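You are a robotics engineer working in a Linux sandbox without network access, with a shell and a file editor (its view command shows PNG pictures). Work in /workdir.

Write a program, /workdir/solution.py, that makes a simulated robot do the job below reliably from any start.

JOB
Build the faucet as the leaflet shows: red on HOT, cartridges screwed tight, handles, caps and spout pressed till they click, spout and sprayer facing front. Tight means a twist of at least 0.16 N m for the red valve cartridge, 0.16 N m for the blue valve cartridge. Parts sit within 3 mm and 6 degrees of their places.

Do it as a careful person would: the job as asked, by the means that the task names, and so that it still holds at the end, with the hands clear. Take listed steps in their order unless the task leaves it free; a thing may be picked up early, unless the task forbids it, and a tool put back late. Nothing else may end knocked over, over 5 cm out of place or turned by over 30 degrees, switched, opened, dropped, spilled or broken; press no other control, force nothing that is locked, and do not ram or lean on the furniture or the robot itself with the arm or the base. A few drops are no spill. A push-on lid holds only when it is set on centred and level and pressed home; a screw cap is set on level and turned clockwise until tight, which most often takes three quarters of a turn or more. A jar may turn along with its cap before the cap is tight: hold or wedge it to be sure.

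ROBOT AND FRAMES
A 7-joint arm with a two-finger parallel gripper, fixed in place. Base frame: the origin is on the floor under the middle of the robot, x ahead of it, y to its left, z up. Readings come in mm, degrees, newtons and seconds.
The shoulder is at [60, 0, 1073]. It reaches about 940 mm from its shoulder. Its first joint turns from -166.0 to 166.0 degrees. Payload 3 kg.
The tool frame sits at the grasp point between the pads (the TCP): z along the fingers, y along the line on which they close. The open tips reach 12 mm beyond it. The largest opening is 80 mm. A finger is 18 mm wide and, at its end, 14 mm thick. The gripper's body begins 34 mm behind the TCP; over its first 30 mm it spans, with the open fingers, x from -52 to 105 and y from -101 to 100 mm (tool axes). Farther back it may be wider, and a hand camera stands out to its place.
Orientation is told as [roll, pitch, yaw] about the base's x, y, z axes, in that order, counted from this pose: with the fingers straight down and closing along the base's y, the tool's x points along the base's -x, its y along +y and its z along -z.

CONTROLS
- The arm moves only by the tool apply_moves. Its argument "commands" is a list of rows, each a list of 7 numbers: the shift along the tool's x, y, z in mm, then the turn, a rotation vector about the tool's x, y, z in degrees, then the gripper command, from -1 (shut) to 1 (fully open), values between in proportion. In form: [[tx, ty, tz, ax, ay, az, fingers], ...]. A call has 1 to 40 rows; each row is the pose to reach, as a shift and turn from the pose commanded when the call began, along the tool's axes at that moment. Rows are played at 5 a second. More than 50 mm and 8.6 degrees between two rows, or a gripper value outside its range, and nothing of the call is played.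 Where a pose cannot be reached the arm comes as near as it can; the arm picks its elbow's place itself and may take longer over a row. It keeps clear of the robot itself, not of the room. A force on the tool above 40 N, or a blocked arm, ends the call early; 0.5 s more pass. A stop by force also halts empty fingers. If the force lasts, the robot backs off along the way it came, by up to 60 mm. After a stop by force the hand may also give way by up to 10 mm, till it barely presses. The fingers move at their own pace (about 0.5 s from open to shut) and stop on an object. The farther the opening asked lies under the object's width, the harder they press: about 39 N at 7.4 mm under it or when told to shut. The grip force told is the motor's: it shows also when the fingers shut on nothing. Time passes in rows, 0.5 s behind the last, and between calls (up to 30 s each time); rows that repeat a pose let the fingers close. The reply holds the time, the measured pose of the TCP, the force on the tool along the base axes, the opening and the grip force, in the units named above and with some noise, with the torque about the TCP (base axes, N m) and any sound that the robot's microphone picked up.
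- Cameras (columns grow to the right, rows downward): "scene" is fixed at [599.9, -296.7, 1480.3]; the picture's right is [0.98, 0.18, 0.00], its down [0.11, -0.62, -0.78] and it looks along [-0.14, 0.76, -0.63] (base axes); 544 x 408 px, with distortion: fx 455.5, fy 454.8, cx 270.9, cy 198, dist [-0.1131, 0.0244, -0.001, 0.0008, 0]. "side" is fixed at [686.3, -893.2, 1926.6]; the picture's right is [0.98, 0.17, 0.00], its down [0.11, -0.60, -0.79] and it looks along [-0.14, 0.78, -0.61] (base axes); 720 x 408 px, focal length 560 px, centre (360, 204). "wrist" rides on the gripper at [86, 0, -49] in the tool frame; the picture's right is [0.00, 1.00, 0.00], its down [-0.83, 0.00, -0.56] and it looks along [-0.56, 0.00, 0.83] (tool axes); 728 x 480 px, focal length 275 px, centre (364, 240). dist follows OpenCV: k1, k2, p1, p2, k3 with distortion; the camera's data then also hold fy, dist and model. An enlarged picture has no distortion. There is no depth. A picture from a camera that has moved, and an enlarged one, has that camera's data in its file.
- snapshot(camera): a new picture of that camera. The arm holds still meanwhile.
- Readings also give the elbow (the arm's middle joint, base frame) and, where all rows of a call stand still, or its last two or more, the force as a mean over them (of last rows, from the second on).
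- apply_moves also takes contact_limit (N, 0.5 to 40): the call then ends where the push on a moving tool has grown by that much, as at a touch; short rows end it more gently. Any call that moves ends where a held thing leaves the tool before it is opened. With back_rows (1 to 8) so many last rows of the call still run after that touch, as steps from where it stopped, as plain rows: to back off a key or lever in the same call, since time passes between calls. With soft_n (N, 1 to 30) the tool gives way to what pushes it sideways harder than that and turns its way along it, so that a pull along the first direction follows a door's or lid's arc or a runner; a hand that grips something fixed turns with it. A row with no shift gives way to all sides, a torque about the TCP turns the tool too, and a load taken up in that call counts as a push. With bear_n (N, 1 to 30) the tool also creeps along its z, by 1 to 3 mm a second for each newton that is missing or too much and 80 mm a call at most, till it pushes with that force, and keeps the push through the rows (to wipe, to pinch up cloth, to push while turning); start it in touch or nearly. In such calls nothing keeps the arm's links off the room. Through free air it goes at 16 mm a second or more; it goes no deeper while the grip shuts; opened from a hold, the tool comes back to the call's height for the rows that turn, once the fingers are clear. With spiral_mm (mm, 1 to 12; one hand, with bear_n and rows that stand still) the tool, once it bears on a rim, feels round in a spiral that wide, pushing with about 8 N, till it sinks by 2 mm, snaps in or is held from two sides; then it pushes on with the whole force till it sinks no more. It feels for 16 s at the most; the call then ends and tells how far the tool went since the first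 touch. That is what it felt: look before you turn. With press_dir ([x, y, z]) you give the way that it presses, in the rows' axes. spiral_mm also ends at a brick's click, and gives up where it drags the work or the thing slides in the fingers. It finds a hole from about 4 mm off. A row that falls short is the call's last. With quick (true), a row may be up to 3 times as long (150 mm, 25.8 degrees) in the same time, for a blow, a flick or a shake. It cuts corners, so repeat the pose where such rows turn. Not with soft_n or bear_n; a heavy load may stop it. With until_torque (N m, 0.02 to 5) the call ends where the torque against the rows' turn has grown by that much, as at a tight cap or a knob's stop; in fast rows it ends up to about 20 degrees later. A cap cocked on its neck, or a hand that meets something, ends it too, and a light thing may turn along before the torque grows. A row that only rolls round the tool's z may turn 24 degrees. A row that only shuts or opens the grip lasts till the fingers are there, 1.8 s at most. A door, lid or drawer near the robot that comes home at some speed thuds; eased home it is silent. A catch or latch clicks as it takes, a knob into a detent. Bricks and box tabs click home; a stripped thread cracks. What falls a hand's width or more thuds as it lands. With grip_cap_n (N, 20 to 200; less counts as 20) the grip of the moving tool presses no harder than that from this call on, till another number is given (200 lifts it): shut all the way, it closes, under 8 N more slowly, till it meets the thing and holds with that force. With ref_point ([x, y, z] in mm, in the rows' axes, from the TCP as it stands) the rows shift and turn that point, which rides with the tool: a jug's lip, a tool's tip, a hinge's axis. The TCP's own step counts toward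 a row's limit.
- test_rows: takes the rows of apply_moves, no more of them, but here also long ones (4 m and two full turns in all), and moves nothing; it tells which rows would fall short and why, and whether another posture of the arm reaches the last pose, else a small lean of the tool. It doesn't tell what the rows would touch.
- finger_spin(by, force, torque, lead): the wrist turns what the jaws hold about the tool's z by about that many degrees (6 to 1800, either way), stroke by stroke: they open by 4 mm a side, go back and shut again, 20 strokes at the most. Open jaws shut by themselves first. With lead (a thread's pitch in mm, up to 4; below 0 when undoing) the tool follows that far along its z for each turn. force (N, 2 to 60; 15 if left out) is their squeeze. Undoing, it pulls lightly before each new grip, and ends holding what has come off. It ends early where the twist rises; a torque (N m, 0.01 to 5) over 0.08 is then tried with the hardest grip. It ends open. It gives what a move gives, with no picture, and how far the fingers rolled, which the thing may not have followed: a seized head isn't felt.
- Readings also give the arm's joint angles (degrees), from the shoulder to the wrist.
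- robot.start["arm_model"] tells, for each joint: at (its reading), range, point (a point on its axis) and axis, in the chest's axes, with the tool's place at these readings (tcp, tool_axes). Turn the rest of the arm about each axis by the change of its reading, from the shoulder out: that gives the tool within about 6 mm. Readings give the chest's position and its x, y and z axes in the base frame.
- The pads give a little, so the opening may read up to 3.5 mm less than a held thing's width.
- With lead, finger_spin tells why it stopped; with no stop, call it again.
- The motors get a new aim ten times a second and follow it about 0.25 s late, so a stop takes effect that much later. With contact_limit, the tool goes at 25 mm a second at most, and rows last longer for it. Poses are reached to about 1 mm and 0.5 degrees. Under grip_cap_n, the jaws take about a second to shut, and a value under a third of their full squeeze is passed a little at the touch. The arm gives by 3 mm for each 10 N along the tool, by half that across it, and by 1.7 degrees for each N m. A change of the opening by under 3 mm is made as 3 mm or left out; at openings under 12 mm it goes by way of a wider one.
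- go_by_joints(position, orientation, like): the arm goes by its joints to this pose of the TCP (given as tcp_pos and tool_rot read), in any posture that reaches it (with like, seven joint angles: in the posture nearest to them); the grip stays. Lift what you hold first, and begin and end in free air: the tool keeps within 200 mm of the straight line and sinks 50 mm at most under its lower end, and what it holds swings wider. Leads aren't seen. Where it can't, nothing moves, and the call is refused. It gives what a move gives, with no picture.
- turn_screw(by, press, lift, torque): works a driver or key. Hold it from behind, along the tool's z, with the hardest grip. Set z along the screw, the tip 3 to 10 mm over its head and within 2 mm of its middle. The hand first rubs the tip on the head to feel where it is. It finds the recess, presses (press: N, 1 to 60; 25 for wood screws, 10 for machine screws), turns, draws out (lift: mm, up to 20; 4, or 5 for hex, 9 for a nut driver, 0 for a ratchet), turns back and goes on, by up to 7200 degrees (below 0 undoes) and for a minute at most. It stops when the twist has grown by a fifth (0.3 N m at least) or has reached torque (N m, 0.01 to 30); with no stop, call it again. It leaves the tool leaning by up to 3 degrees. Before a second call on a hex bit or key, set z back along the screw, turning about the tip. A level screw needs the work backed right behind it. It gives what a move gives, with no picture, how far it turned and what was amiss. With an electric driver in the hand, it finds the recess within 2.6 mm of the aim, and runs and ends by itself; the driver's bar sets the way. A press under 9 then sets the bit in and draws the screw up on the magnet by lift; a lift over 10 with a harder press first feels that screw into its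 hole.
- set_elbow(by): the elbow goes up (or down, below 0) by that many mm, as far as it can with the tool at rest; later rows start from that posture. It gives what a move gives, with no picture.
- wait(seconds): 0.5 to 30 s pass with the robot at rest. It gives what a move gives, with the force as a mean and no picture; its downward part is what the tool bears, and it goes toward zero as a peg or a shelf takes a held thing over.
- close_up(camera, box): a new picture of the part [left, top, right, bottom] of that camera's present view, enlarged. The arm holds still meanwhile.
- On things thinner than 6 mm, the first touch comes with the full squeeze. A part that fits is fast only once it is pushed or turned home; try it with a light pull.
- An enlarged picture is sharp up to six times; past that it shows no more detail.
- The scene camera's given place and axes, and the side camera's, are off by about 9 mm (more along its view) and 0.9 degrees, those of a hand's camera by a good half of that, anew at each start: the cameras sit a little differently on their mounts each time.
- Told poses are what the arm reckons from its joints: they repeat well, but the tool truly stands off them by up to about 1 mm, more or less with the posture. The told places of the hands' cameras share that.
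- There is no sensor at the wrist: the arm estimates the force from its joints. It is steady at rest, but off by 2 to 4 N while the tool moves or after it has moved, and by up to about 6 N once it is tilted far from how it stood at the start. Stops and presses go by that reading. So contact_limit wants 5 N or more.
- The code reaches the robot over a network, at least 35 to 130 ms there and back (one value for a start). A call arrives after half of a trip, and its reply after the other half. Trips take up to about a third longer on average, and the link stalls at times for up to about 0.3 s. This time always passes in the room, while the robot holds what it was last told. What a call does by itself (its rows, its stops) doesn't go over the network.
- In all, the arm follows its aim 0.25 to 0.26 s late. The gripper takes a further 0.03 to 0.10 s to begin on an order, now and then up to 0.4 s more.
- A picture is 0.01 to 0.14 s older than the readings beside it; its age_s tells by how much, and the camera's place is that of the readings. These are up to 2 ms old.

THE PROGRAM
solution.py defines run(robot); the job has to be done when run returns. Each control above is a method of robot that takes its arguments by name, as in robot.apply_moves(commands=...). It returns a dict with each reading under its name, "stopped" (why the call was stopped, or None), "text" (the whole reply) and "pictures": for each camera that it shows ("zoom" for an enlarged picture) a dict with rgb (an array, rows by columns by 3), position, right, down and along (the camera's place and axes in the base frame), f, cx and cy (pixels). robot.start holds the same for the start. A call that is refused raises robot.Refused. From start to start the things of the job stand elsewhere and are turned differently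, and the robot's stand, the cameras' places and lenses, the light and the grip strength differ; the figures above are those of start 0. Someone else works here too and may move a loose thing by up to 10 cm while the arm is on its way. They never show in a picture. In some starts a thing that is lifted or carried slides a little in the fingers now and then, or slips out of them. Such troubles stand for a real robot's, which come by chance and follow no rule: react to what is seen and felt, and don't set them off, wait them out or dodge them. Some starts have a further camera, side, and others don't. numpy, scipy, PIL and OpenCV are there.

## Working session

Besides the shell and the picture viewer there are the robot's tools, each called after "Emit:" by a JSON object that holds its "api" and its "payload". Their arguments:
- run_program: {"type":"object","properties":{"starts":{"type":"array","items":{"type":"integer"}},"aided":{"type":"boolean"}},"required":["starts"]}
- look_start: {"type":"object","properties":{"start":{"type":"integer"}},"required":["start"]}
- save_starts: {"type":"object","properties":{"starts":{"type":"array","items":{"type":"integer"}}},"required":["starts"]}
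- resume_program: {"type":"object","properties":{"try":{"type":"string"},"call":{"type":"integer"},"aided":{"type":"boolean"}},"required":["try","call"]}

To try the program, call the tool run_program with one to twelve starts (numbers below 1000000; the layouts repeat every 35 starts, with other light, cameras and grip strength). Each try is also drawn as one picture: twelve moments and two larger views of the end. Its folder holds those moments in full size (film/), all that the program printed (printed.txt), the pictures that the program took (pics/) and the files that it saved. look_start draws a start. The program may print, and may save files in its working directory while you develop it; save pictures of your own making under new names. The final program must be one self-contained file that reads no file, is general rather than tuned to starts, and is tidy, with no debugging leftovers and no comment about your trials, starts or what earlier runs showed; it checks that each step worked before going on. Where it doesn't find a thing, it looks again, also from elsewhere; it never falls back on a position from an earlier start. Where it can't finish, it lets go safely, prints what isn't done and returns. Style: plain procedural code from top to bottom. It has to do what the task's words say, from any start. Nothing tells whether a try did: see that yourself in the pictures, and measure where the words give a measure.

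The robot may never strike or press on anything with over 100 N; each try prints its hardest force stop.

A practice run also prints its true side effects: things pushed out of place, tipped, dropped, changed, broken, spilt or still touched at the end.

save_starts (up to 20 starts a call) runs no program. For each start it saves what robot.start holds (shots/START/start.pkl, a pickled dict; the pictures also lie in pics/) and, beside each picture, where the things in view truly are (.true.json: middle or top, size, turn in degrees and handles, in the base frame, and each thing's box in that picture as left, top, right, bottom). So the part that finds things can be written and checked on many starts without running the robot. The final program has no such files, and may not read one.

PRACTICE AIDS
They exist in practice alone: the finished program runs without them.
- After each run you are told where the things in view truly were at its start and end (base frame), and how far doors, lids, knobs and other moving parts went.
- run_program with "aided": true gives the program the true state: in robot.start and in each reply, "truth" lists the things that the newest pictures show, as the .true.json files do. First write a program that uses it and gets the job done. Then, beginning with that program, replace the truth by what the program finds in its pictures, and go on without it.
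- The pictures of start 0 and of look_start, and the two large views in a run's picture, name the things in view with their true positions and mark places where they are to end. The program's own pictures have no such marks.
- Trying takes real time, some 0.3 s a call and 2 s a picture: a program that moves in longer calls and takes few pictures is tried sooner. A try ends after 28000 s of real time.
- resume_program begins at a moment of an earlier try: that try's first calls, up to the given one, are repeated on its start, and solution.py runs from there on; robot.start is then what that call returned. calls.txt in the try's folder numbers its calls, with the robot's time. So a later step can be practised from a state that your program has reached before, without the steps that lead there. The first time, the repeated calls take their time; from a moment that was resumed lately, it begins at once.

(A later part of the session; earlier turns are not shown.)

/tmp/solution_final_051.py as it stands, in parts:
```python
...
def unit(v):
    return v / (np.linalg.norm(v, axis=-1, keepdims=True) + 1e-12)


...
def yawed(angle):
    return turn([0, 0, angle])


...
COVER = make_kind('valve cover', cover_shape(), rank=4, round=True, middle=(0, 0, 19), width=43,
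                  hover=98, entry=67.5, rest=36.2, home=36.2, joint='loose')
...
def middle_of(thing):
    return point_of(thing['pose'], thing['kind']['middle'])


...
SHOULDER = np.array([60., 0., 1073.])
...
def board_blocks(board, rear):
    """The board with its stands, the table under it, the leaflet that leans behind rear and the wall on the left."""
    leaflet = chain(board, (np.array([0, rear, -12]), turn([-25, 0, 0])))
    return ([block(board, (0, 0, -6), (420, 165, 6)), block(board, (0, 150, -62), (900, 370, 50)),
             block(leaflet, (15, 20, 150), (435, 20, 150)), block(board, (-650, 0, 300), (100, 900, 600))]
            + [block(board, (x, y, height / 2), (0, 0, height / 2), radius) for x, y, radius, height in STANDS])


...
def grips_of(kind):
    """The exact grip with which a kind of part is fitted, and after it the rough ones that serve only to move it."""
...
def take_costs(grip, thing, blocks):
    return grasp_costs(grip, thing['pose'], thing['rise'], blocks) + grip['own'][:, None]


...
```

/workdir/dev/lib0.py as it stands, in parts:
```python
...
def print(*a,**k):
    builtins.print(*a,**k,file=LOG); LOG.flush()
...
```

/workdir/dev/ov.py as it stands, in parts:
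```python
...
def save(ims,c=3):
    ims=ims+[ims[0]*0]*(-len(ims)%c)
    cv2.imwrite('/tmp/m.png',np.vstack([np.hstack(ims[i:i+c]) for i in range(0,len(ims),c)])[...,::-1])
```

View /tmp/c.png

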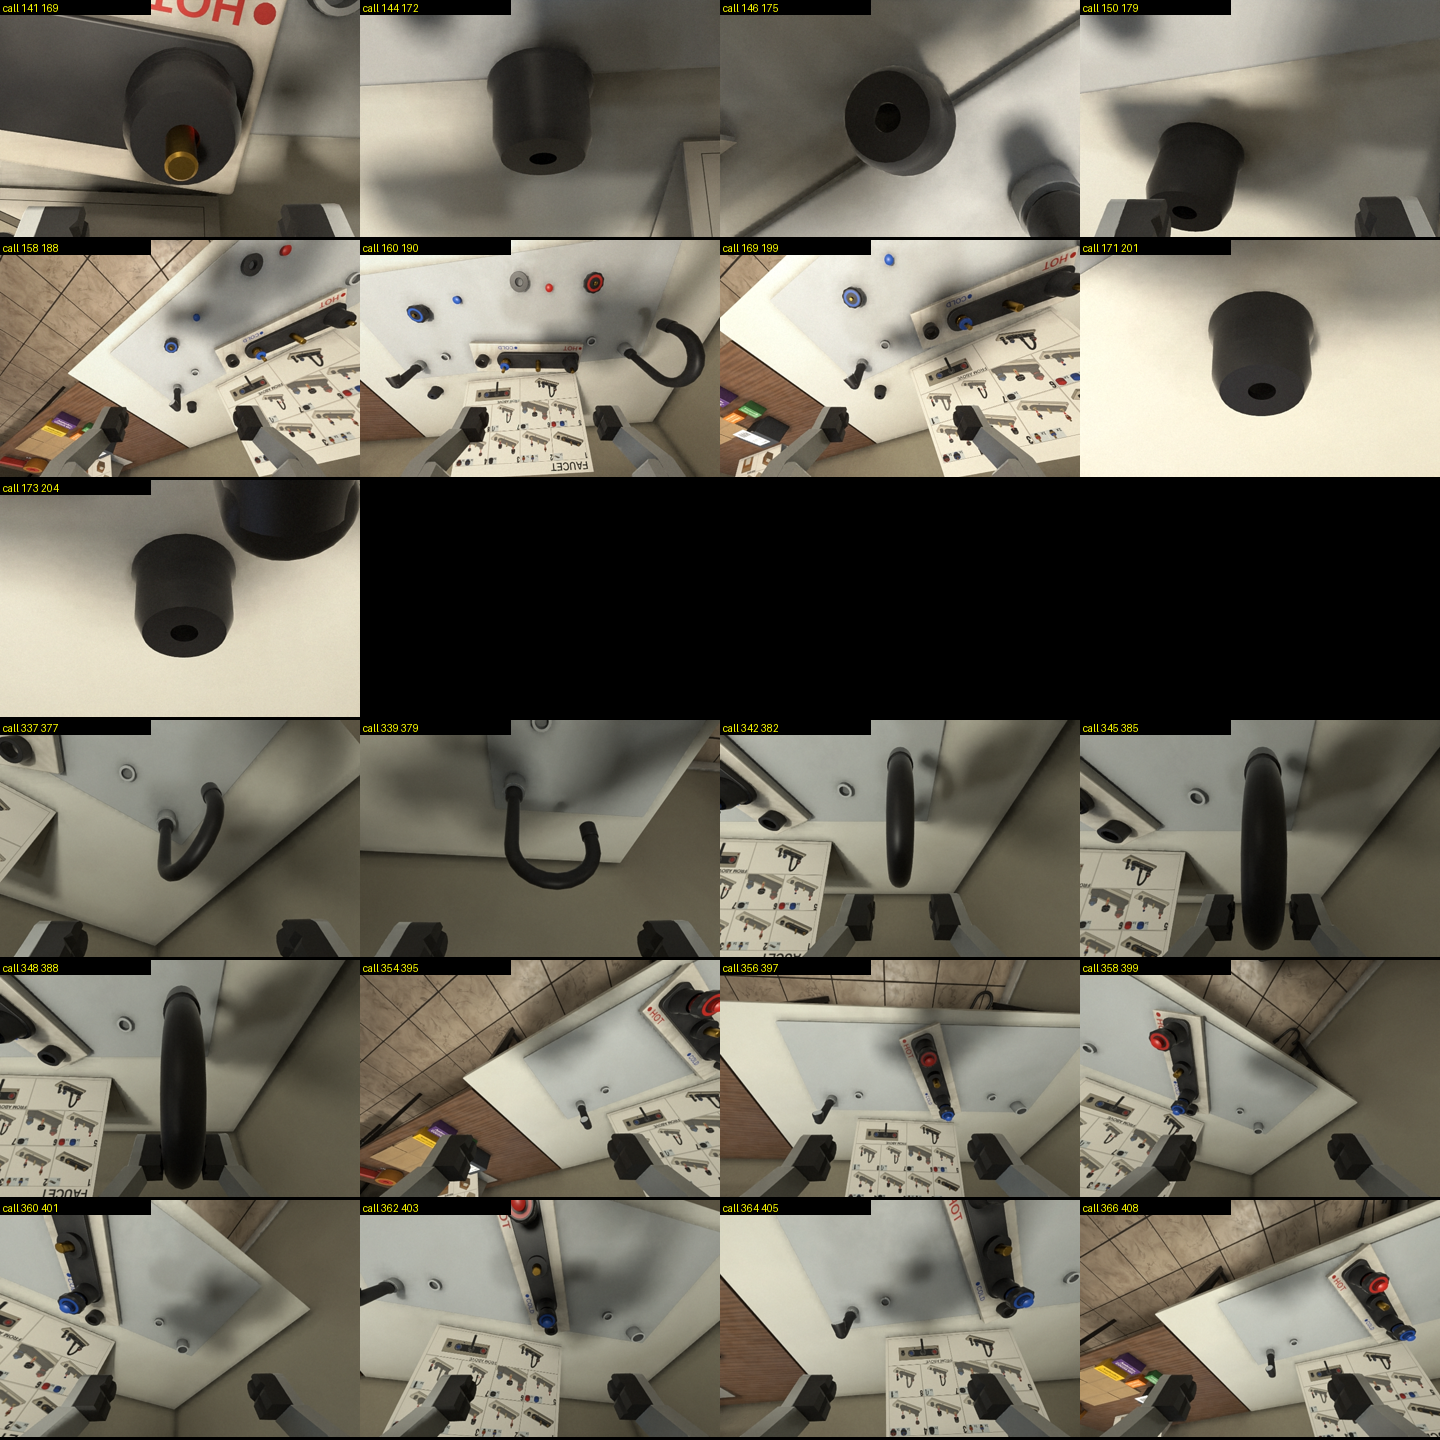

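```bash
cd /workdir && sed -n '/^# -* choosing grasps/,$p' src/c_plan.py
```

```text
# ---------------------------------------------------------------- choosing grasps

def round_grasps(height, ways):
    """Rows of tool poses all round a part's axis, one for each way: a lean, a skew and how far aside and back."""
    rows = []
    for lean, skew, aside, back in ways:
        rots = [pointing(spin, lean) @ yawed(skew) for spin in range(0, 360, 15)]
        cost = abs(back - 3) * (1.5 + 2 * abs(np.sin(np.radians(lean)))) + 3 * abs(aside)
        rows.append(([(height * UP + rot @ [aside, 0, -back], rot) for rot in rots], cost))
    return rows


def spout_grasps():
    spots = [(arc_point(angle), turn([angle, 0, 0]), abs(angle - 60) * 0.15) for angle in np.arange(7.5, 175, 15)]
    spots += [(height * UP, np.eye(3), 15) for height in (100, 130)]
    leans = np.r_[-142.5:-30:7.5, 37.5:150:7.5]
    ways = list(product(range(0, 360, 30), leans, [1])) + list(product((0, 180), leans, [4.5]))
    return [([backed((place, tube @ pointing(spin, lean)), back)],
             cost + abs(abs(lean) - 90) / 10 + abs(spin % 180 - 90) * 0.3 + back)
            for place, tube, cost in spots for spin, lean, back in ways]


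def sprayer_grasps():
    ways = list(product([95], (90, 270), range(-60, 61, 5), [3]))
    ways += product((50, 65, 80), range(0, 360, 15), np.r_[-120:-30:7.5, 37.5:121:7.5], (1, 5))
    return [([backed((height * UP, pointing(spin, lean)), back)], 0 if height == 95 else 10 + back)
            for height, spin, lean, back in ways]


def tube_grasps(piece, heights):
    """Tool poses all round a solid's axis at some heights on it, leaning far either way."""
    ways = product(heights, np.arange(0, 360, 7.5), np.r_[-150:-29:7.5, 30:151:7.5], (4, 8))
    return [([chain((piece['at'], piece['axes'].T), backed((height * UP, pointing(spin, lean)), back))], back)
            for height, spin, lean, back in ways]


def make_grip(kind, width, rows, exact):
    """Tool poses in a part's frame that close on one width, in rows that hold it alike, with a cost for each row."""
    places, rots = (np.array([[pose[i] for pose in row] for row, _ in rows]) for i in (0, 1))
    balls = hand_balls(width + 2 * GAP)
    points = places[:, :1] + balls[:, :3] @ rots[:, 0].transpose(0, 2, 1)
    free = (gaps(points, blocks_of(kind['shape'], (np.zeros(3), np.eye(3)))) - balls[:, 3]).min(1) > 1.5
    own = np.array([cost for _, cost in rows]) + (0 if exact else 40)
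    return dict(width=width, exact=exact, places=places[free], rots=rots[free], own=own[free])


def round_grips(kind):
    width, length = kind['width'], kind['skin'][:, 2].max()
    square = [(lean, 0, 0, back) for lean, back in product(np.arange(-180, 180, 7.5), (0.5, 3, 5.5, 8, 10.5))
              if back * abs(np.sin(np.radians(lean))) < 6.5]
    grips = [make_grip(kind, width, round_grasps(kind['middle'][2], square), True)]
    for skew in (0, 30, 60, 90):
        ways = product(np.r_[-120:-59:15, 60:121:15], {skew, -skew}, (-4, 0, 4), (width / 5, width / 5 + 3))
        height = length / 2 if skew else kind['middle'][2]
        grips.append(make_grip(kind, yawed(skew)[0] @ [width, -length, 0], round_grasps(height, ways), False))
    if 'stem' in kind:
        grips.append(make_grip(kind, kind['stem'][1], round_grasps(kind['stem'][0], square[::2]), False))
    return grips


def sprayer_grips():
    shaft, head = SPRAYER['shape']
    rough = [(26, shaft, range(42, 95, 13)), (21, shaft, (4, 15)), (27, head, (24, 28))]
    return ([make_grip(SPRAYER, SPRAYER['width'], sprayer_grasps(), True)]
            + [make_grip(SPRAYER, width, tube_grasps(piece, heights), False) for width, piece, heights in rough])


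def grips_of(kind):
    """The exact grip with which a kind of part is fitted, and after it the rough ones that serve only to move it."""
    if 'grips' not in kind and kind is SPOUT:
        kind['grips'] = [make_grip(kind, kind['width'], spout_grasps(), True)]
    elif 'grips' not in kind:
        kind['grips'] = round_grips(kind) if kind['round'] else sprayer_grips()
    return kind['grips']


def roofed(places, rots, balls, blocks):
    """At which tool poses something overhangs the hand, so that it can't rise straight up."""
    posts = [block((each[:3], np.eye(3)), (0, 0, -60), (0, 0, 60), each[15]) for each in blocks
             if not each[12:14].any() and each[2] > places[:, 2].min(initial=np.inf)]
    return (gaps(places[:, None] + balls[:, :3] @ rots.transpose(0, 2, 1), posts) < balls[:, 3] + 1).any(1)


def stop_costs(width, places, rots, rise, blocks):
    """The cost of tool poses at which a part is taken or left, with the ways back along the tool and up."""
    lean = np.degrees(np.arccos(np.clip(-rots[:, 2, 2], -1, 1)))
    cost = 0.25 * lean + 0.004 * lean ** 2 + 10 * np.maximum(lean - 74, 0) + 0.02 * abs(postures(places, rots)[4])
    cost[lean > 88] = np.inf
    balls = hand_balls(width + 2 * GAP)
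    for back, up, weight in ((0, 0, 1), (1, 0, 0.3), (0, 1, 0.3), (0.5, 0, 0.01), (0, 0.5, 0.01)):
        left = np.isfinite(cost)
        stops = places[left] - back * APPROACH * rots[left, :, 2] + up * rise * UP, rots[left]
        cost[left] += weight * strain(*stops, balls, blocks)
        if back + up == 1:
            cost[left] += 80 * roofed(*stops, balls, blocks)
    return cost


def grasp_costs(grip, pose, rise, blocks):
    places, rots = point_of(pose, grip['places']).reshape(-1, 3), (pose[1] @ grip['rots']).reshape(-1, 3, 3)
    return stop_costs(grip['width'], places, rots, rise, blocks).reshape(grip['places'].shape[:2])


def take_costs(grip, thing, blocks):
    return grasp_costs(grip, thing['pose'], thing['rise'], blocks) + grip['own'][:, None]


def site_costs(grip, site, blocks):
    return grasp_costs(grip, site['pose'], site['hover'], blocks).min(1)


def grasp_of(grip, row, column):
    return dict(width=grip['width'], exact=grip['exact'], pose=(grip['places'][row, column], grip['rots'][row, column]))


def home_site(kind, body, x, yaw=0):
    """Where a part goes on the body: its pose once it has slid down, and the rises over that to meet and to aim."""
    return dict(pose=chain(body, (np.array([x, 0, kind['rest']]), yawed(yaw))), x=x, final=yaw == 0, cost=0,
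                entry=kind['entry'] - kind['rest'], hover=kind['hover'] - kind['rest'])


def board_sites(kind, board, blocks, stances):
    """Free spots on the board where a part may rest in one of the stances."""
    spots = point_of(board, [(x, y, 0) for x in range(-360, 361, 20) for y in range(-100, 121, 20)])
    merit = np.minimum(gaps(spots + 20 * UP, blocks[2:]), 100) - 0.1 * abs(radius_of(spots.T) - 560)
    sites = []
    for _ in range(3):
        spot = spots[merit.argmax()]
        merit[np.linalg.norm(spots - spot, axis=1) < 130] = -999
        for rot, height in stances:
            pose = spot + height * UP - rot @ kind['middle'] * [1, 1, 0], rot
            points = point_of(pose, kind['skin'])
            on_board = (abs(point_of(inverse(board), points))[:, :2] < [420, 165]).all()
            if on_board and gaps(points, blocks[2:]).min() > 15:
                sites.append(dict(pose=pose, x=None, final=False, cost=40 * (rot[2, 2] < 0.5), hover=30))
    return sites


def plan_move(thing, sites, blocks, whim, then=()):
    """The cheapest way to take a thing to one of the sites: its cost, the grasp and the site.

    whim is the size of random costs that make a second go differ from the first.
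    then lists the sites of which one is to be reached by the next move.
    """
    grips = grips_of(thing['kind'])
    picks = [take_costs(grip, thing, blocks) for grip in (grips if then else grips[:1])]
    picks = [pick + whim * (np.random.random((len(pick), 1)) + np.random.random(pick.shape[1])) for pick in picks]
    later = np.min([site_costs(grips[0], site, blocks) + site['cost'] for site in then] or [0], 0) + grips[0]['own']
    best = dict(cost=np.inf)
    for site in sites if any(np.isfinite(pick.min()) for pick in picks) else []:
        onward = min((site_costs(grips[0], site, blocks) + later).min(), 400) + 30 if then else 0
        for grip, pick in zip(grips, picks):
            costs = pick.min(1) + site['cost'] + onward
            left = costs < best['cost']
            costs[left] += site_costs(dict(grip, places=grip['places'][left], rots=grip['rots'][left]), site, blocks)
            row = costs.argmin()
            if costs[row] < best['cost']:
                best = dict(cost=costs[row], grasp=grasp_of(grip, row, pick[row].argmin()), site=site)
    return best


def swung(pose, pivot, angle):
    return pivot + yawed(angle) @ (pose[0] - pivot), yawed(angle) @ pose[1]


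def plan_swing(thing, blocks, outcome):
    """The cheapest way to swing a tall part round in its stand; outcome gives the cost that follows from a pose."""
    kind = thing['kind']
    grip = grips_of(kind)[0]
    pivot = point_of(thing['pose'], kind['stand'] / 2 * UP)
    best = dict(cost=np.inf)
    for way in (30, -30):
        costs = 0
        for angle in range(0, 7 * way, way):
            pose = swung(thing['pose'], pivot, angle)
            costs = np.maximum(costs, take_costs(grip, dict(pose=pose, rise=SWING_RISE), blocks)[:, 0])
            if not np.isfinite(costs.min()) or gaps(point_of(pose, kind['skin']), blocks[2:4]).min() < 8:
                break
            cost = costs.min() + abs(angle) / 10 + outcome(pose) if angle else np.inf
            if cost < best['cost']:
                best = dict(cost=cost, grasp=grasp_of(grip, costs.argmin(), 0), pivot=pivot, angle=angle)
    return best


# ---------------------------------------------------------------- choosing ways

def coordinates(pose, roll):
    """A tool pose as position, yaw and lean, with the yaw wound as the wrist's roll has it."""
    lean = swing(-UP, pose[1][:, 2])
    yaw = turn_of(lean.T @ pose[1] @ TOOL_DOWN)[2]
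    near = bearing_of(pose[0]) - roll
    return np.r_[pose[0], (yaw - near + 180) % 360 - 180 + near, turn_of(lean)]


def through(stations, step):
    """Tool poses along straight lines through stations, given as coordinates."""
    poses = []
    for a, b in zip(stations, stations[1:]):
        distance, angle = np.linalg.norm((b - a)[:3]), abs(b - a)[3] + np.linalg.norm((b - a)[4:])
        count = int(np.ceil(max(distance / step, angle / 7.5)))
        poses += [(q[:3], turn(q[4:]) @ pointing(q[3])) for q in np.linspace(a, b, count + 1)[1:]]
    return poses


def way_out(station, balls, blocks):
    """A station beside the given one, or that itself, from which the hand can rise freely."""
    def hardship(side):
        over = np.r_[side[:2], side[2] + 60, side[3:]]
        top = np.r_[at_bearing(bearing_of(side), min(radius_of(side), 680), side[2] + 210), side[3:]]
        return strain_of(through([station, side, over, top], 12), balls, blocks).max()

    steps = [np.r_[yawed(angle) @ [length, 0, 15], 0, 0, 0, 0]
             for length in (35, 70, 110) for angle in range(0, 360, 45)]
    return min([station] + [station + step for step in steps], key=hardship)


def best_way(ends, inner, balls, blocks, loaded):
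    """The stations of a clear way between the ends that rises from the inner stations, low and short where that can be.

    With a load, ways that lead high or towards the table's edge cost more, since the load might fall.
    """
    far = max(radius_of(q) for q in inner)
    radii = [far] + [radius for radius in (720, 680, 610, 540, 495, 450) if radius < far]
    ways = [(0.05 * rise + 0.02 * (far - radius) + loaded * (rise ** 2 + (far - radius) ** 2) / 1500, rise, radius)
            for rise in (0, 35, 80, 140, 210, 290) for radius in radii]
    best = np.inf, None
    for detour, rise, radius in sorted(ways):
        if detour < best[0]:
            height = max(inner[0][2], inner[1][2]) + rise
            raised = [np.r_[q[:2], height, q[3:]] for q in inner]
            drawn = [np.r_[at_bearing(bearing_of(q), min(radius_of(q), radius), height), q[3:]] for q in inner]
            for middle in ([raised[0], *drawn, raised[1]], drawn):
                stations = [ends[0], inner[0], *middle, inner[1], ends[1]]
                poses = through(stations, 18)
                cost = strain_of(poses[1:] + poses[-1:], balls, blocks) if poses else np.zeros(1)
                best = min(best, (cost.max() + 0.1 * cost.sum() + detour, stations), key=lambda each: each[0])
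    return best[1]


def plan_route(start, roll, goal, balls, blocks, loaded):
    """Tool poses from start to goal that keep clear of the blocks."""
    ends = [coordinates(start, roll), coordinates(goal, postures(goal[0][None], goal[1][None])[4][0])]
    stations = (best_way(ends, ends, balls, blocks, loaded)
                or best_way(ends, [way_out(end, balls, blocks) for end in ends], balls, blocks, loaded))
    if not stations:
        raise Trouble('there is no clear way for the hand')
    return through(stations, 32)
```

```bash
cd /workdir && cat > solution.py <<'E'
def run(robot):
    print(robot.start['text'])
E
```

```text
(no output)
```

Emit:
{"api": "resume_program", "payload": {"try": "052_start166", "call": 349}}

```text
start 166: the program ran to its end; ended at 741 s after 0 calls; force stops 0; side effects: wj tap spout on the floor; picture: runs/053_start166/film.png
truly, at the start (base frame, mm): faucet body middle [390.0, 517.0, 792.0], turned 70.0 degrees; valve cover middle [249.0, 660.0, 770.0], turned -90.0 degrees; valve cover middle [426.0, 250.0, 770.0], turned -171.0 degrees; spout collar middle [91.0, 604.0, 761.0], turned -133.0 degrees; side sprayer middle [707.0, 325.0, 808.0], turned -44.0 degrees; red valve cartridge middle [285.0, 723.0, 778.0], turned -44.0 degrees; red ringed handle middle [180.0, 595.0, 771.0], turned -44.0 degrees; red index cap middle [223.0, 572.0, 759.0], turned 77.0 degrees; blue valve cartridge middle [631.0, 359.0, 767.0], turned -67.0 degrees; blue ringed handle middle [501.0, 279.0, 771.0], turned -44.0 degrees; blue index cap middle [450.0, 331.0, 759.0], turned -122.0 degrees; gooseneck spout middle [191.0, 785.0, 860.0], turned -45.0 degrees; gray kit board middle [400.0, 498.0, 763.0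], turned -44.0 degrees
truly, at the end (base frame, mm): faucet body middle [390.0, 517.0, 792.0], turned 70.0 degrees; valve cover middle [413.0, 579.0, 806.0], turned -120.0 degrees; valve cover middle [343.0, 391.0, 806.0], turned -151.0 degrees; spout collar middle [378.0, 485.0, 797.0], turned 138.0 degrees; side sprayer middle [707.0, 325.0, 808.0], turned -44.0 degrees; red valve cartridge middle [344.0, 391.0, 815.0], turned -110.0 degrees; red ringed handle middle [344.0, 391.0, 844.0], turned -118.0 degrees; red index cap middle [344.0, 391.0, 863.0], turned 57.0 degrees; blue valve cartridge middle [413.0, 578.0, 815.0], turned -30.0 degrees; blue ringed handle middle [413.0, 578.0, 844.0], turned -20.0 degrees; blue index cap middle [413.0, 578.0, 863.0], turned -72.0 degrees; gooseneck spout middle [177.0, 526.0, 835.0], turned -70.0 degrees; gray kit board middle [400.0, 498.0, 763.0], turned -44.0 degrees
clock: 741.4
tcp_pos: [285.5, 648.3, 1067.0]
tool_rot: [-2.1, -5.2, 92.8]
contact_force: [0.2, 0.4, -0.7]
torque: [0.39, 0.02, 0.09]
grip_width: 0.0
finger_force: 25.8
joint angles: [77.4, 21.7, -7.8, 91.2, 3.4, 61.7, -23.8]
elbow: [112.9, 186.1, 1336.0]
joints allow a turn about the tool's z of: [150.0, -190.0]
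chest position: [-0.2, -0.0, 1073.1]
chest axes: [[1.0, 0.0, 0.0001], [0.0, 1.0, -0.0001], [-0.0001, 0.0001, 1.0]]
stopped in row 10: the held thing left the tool; the commanded pose is now the measured one
```

```bash
cd /workdir && cp /tmp/solution_final_051.py solution.py && md5sum solution.py && ls runs | tail -3
```

```text
84ceb2597399db7f52d1dddc14b8bcd0  solution.py
052_start169
052_start170
053_start166
```

```bash
cd /workdir && cat > /tmp/t5.py <<'E'
exec(open('/tmp/solution_final_051.py').read())
board=(np.array([313.,-444,752]),yawed(-134))
thing=dict(kind=COVER,pose=(np.array([229.,-877,740]),np.eye(3)),rise=50)
print('from the shoulder',np.linalg.norm(middle_of(thing)-SHOULDER).round())
blocks=board_blocks(board,300)
for rise in (50,15):
    thing['rise']=rise
    print(rise,[round(float(take_costs(g,thing,blocks).min()),0) for g in grips_of(COVER)])
for back in (10,20,30,40,50):
    t=dict(thing,pose=(thing['pose'][0]-back*unit((thing['pose'][0]-SHOULDER)*[1,1,0]),np.eye(3)))
    print('nearer by',back,[round(float(take_costs(g,t,blocks).min()),0) for g in grips_of(COVER)])
E
python3 /tmp/t5.py; md5sum solution.py /tmp/solution_final_051.py runs/052_start170/solution.py
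```

```text
from the shoulder 947.0
50 [inf, inf, inf, inf, inf]
15 [inf, inf, inf, inf, inf]
nearer by 10 [68.0, inf, inf, inf, inf]
nearer by 20 [47.0, inf, inf, inf, inf]
nearer by 30 [39.0, inf, inf, inf, inf]
nearer by 40 [37.0, inf, inf, inf, inf]
nearer by 50 [30.0, inf, inf, inf, inf]
84ceb2597399db7f52d1dddc14b8bcd0  solution.py
84ceb2597399db7f52d1dddc14b8bcd0  /tmp/solution_final_051.py
84ceb2597399db7f52d1dddc14b8bcd0  runs/052_start170/solution.py
```

```bash
cd /workdir && python3 - <<'E'
import sys,glob,os
from PIL import Image, ImageDraw
rows=[]
for s,a,b in ((161,88,98),(161,229,238),(166,176,184),(167,255,263)):
    run=f'runs/052_start{s}'
    calls=[l.split() for l in open(run+'/calls.txt')]
    pics=[f for f in sorted(glob.glob(run+'/pics/*.png')) if not os.path.basename(f).startswith('000')]
    looks=[c for c in calls if c[3] in('snapshot','close_up')]
    i=[int(c[0]) for c in looks].index(a)
    rows.append([(pics[k],f'{s} call {looks[k][0]}') for k in [i-1,i,i+2,i+7,i+8]])
    print(s,' '.join(f"{c[0]}:{c[1]}:{c[3][:5]}" for c in calls[a-2:b]))
ok=[158,160,161,163,164,165,167,168,169,170]
ends=[(sorted(glob.glob(f'runs/052_start{s}/film/*'))[-1],f'{s} end') for s in ok]
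rows+=[ends[:5],ends[5:]]
S=Image.new('RGB',(5*340,6*226))
for r,row in enumerate(rows):
    for c,(f,l) in enumerate(row):
        im=Image.open(f).convert('RGB'); im.thumbnail((340,226)); d=ImageDraw.Draw(im); d.rectangle((0,0,90,14),fill='black'); d.text((3,2),l,fill='yellow'); S.paste(im,(c*340,r*226))
S.save('/tmp/b.png')
E
for d in runs/052_start*; do echo -n "$(basename $d):$(wc -c < $d/printed.txt) "; done
```

```text
161 87:242.8:apply 88:242.8:close 89:244.0:apply 90:246.2:apply 91:247.4:apply 92:249.2:apply 93:251.0:apply 94:252.7:apply 95:254.5:apply 96:256.3:apply 97:261.2:apply 98:261.3:snaps
161 228:576.2:apply 229:576.2:close 230:577.3:apply 231:579.0:apply 232:580.8:apply 233:582.6:apply 234:584.1:apply 235:585.3:apply 236:590.1:apply 237:591.5:set_e 238:591.5:snaps
166 175:464.9:apply 176:465.0:close 177:466.3:apply 178:467.9:apply 179:469.7:apply 180:471.5:apply 181:473.3:apply 182:474.5:apply 183:478.5:apply 184:478.6:snaps
167 254:607.8:apply 255:608.0:close 256:609.2:apply 257:611.1:apply 258:612.9:apply 259:614.6:apply 260:616.2:apply 261:617.4:apply 262:619.9:apply 263:620.0:snaps
052_start158:0 052_start159:150 052_start160:0 052_start161:0 052_start163:0 052_start164:0 052_start165:0 052_start166:63 052_start167:0 052_start168:0 052_start169:0 052_start170:0 
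```

View /tmp/b.png

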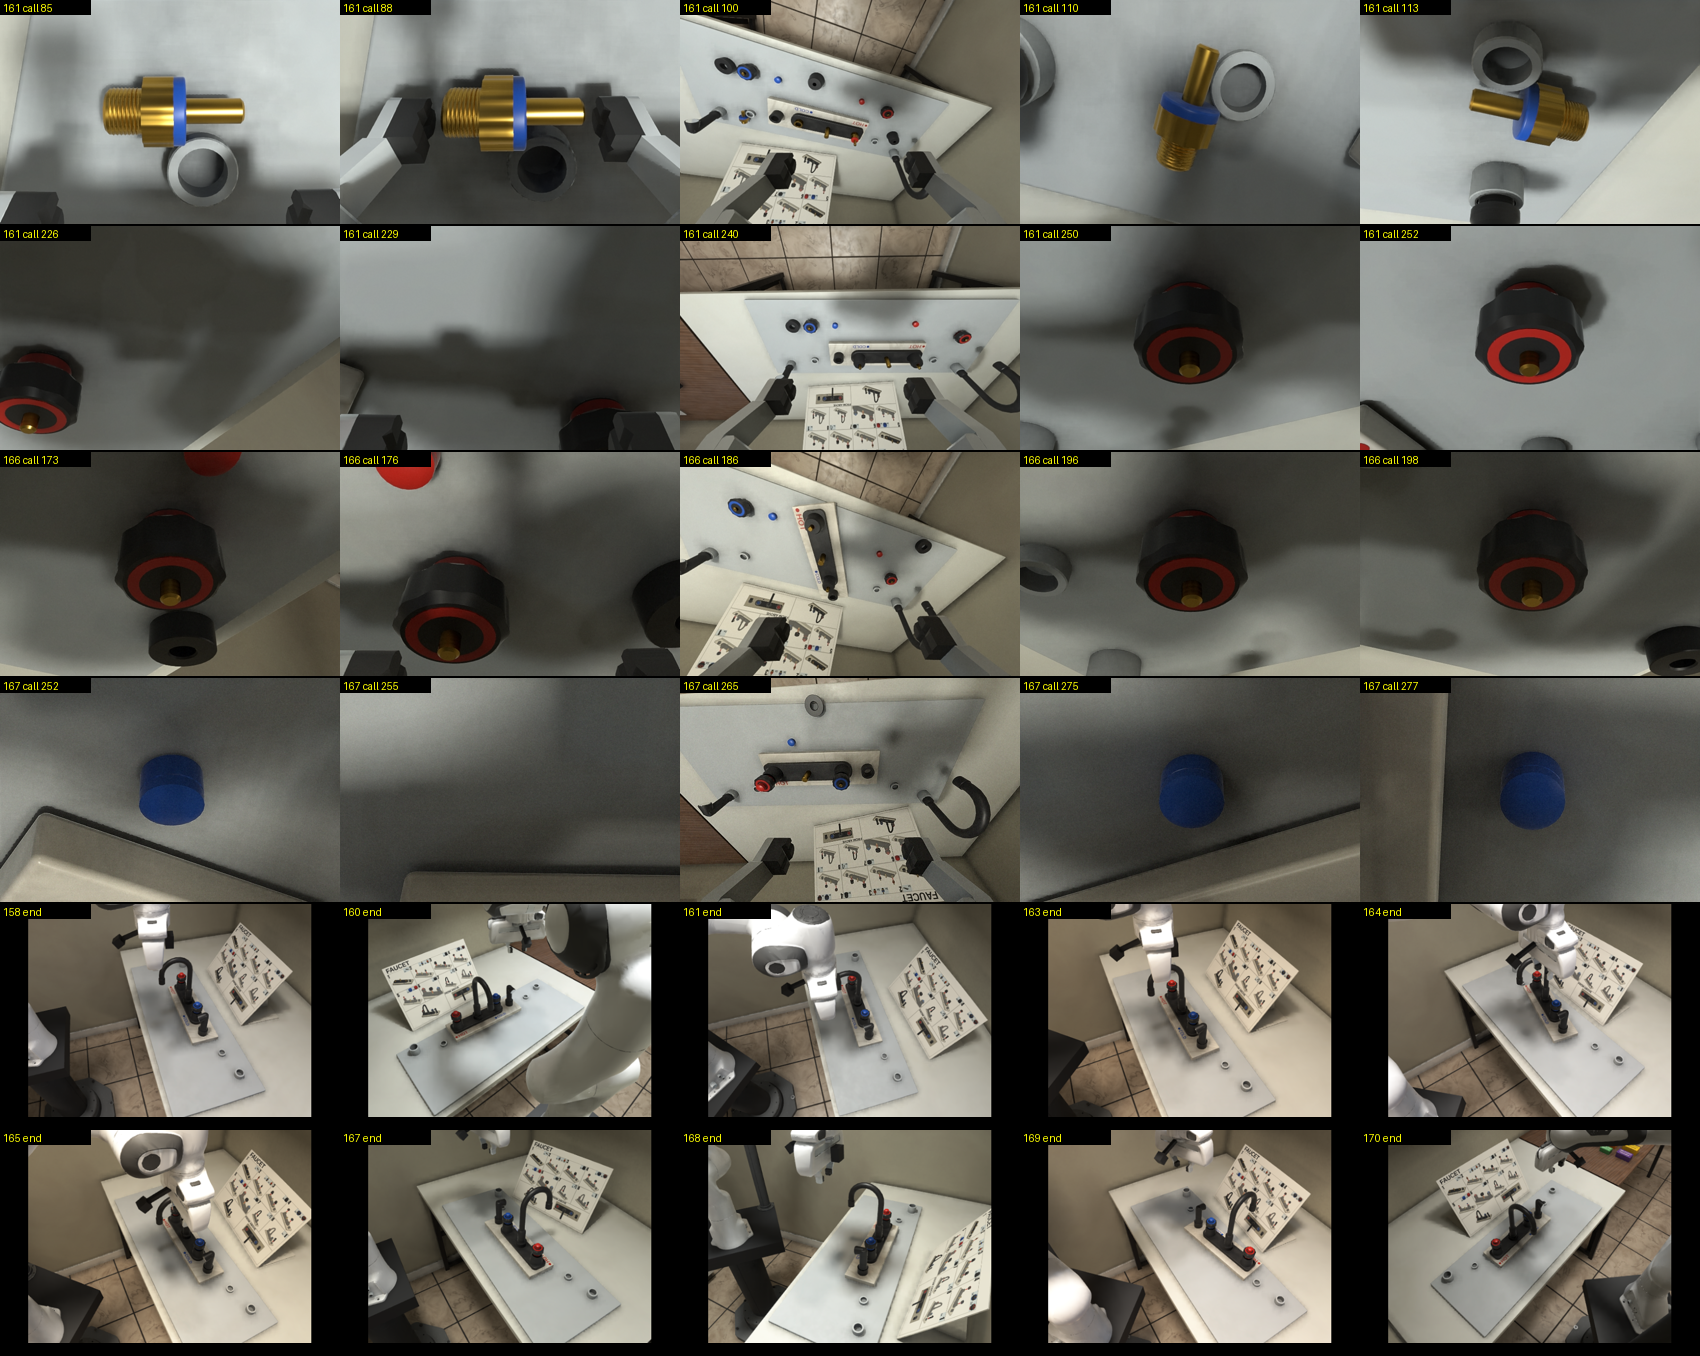

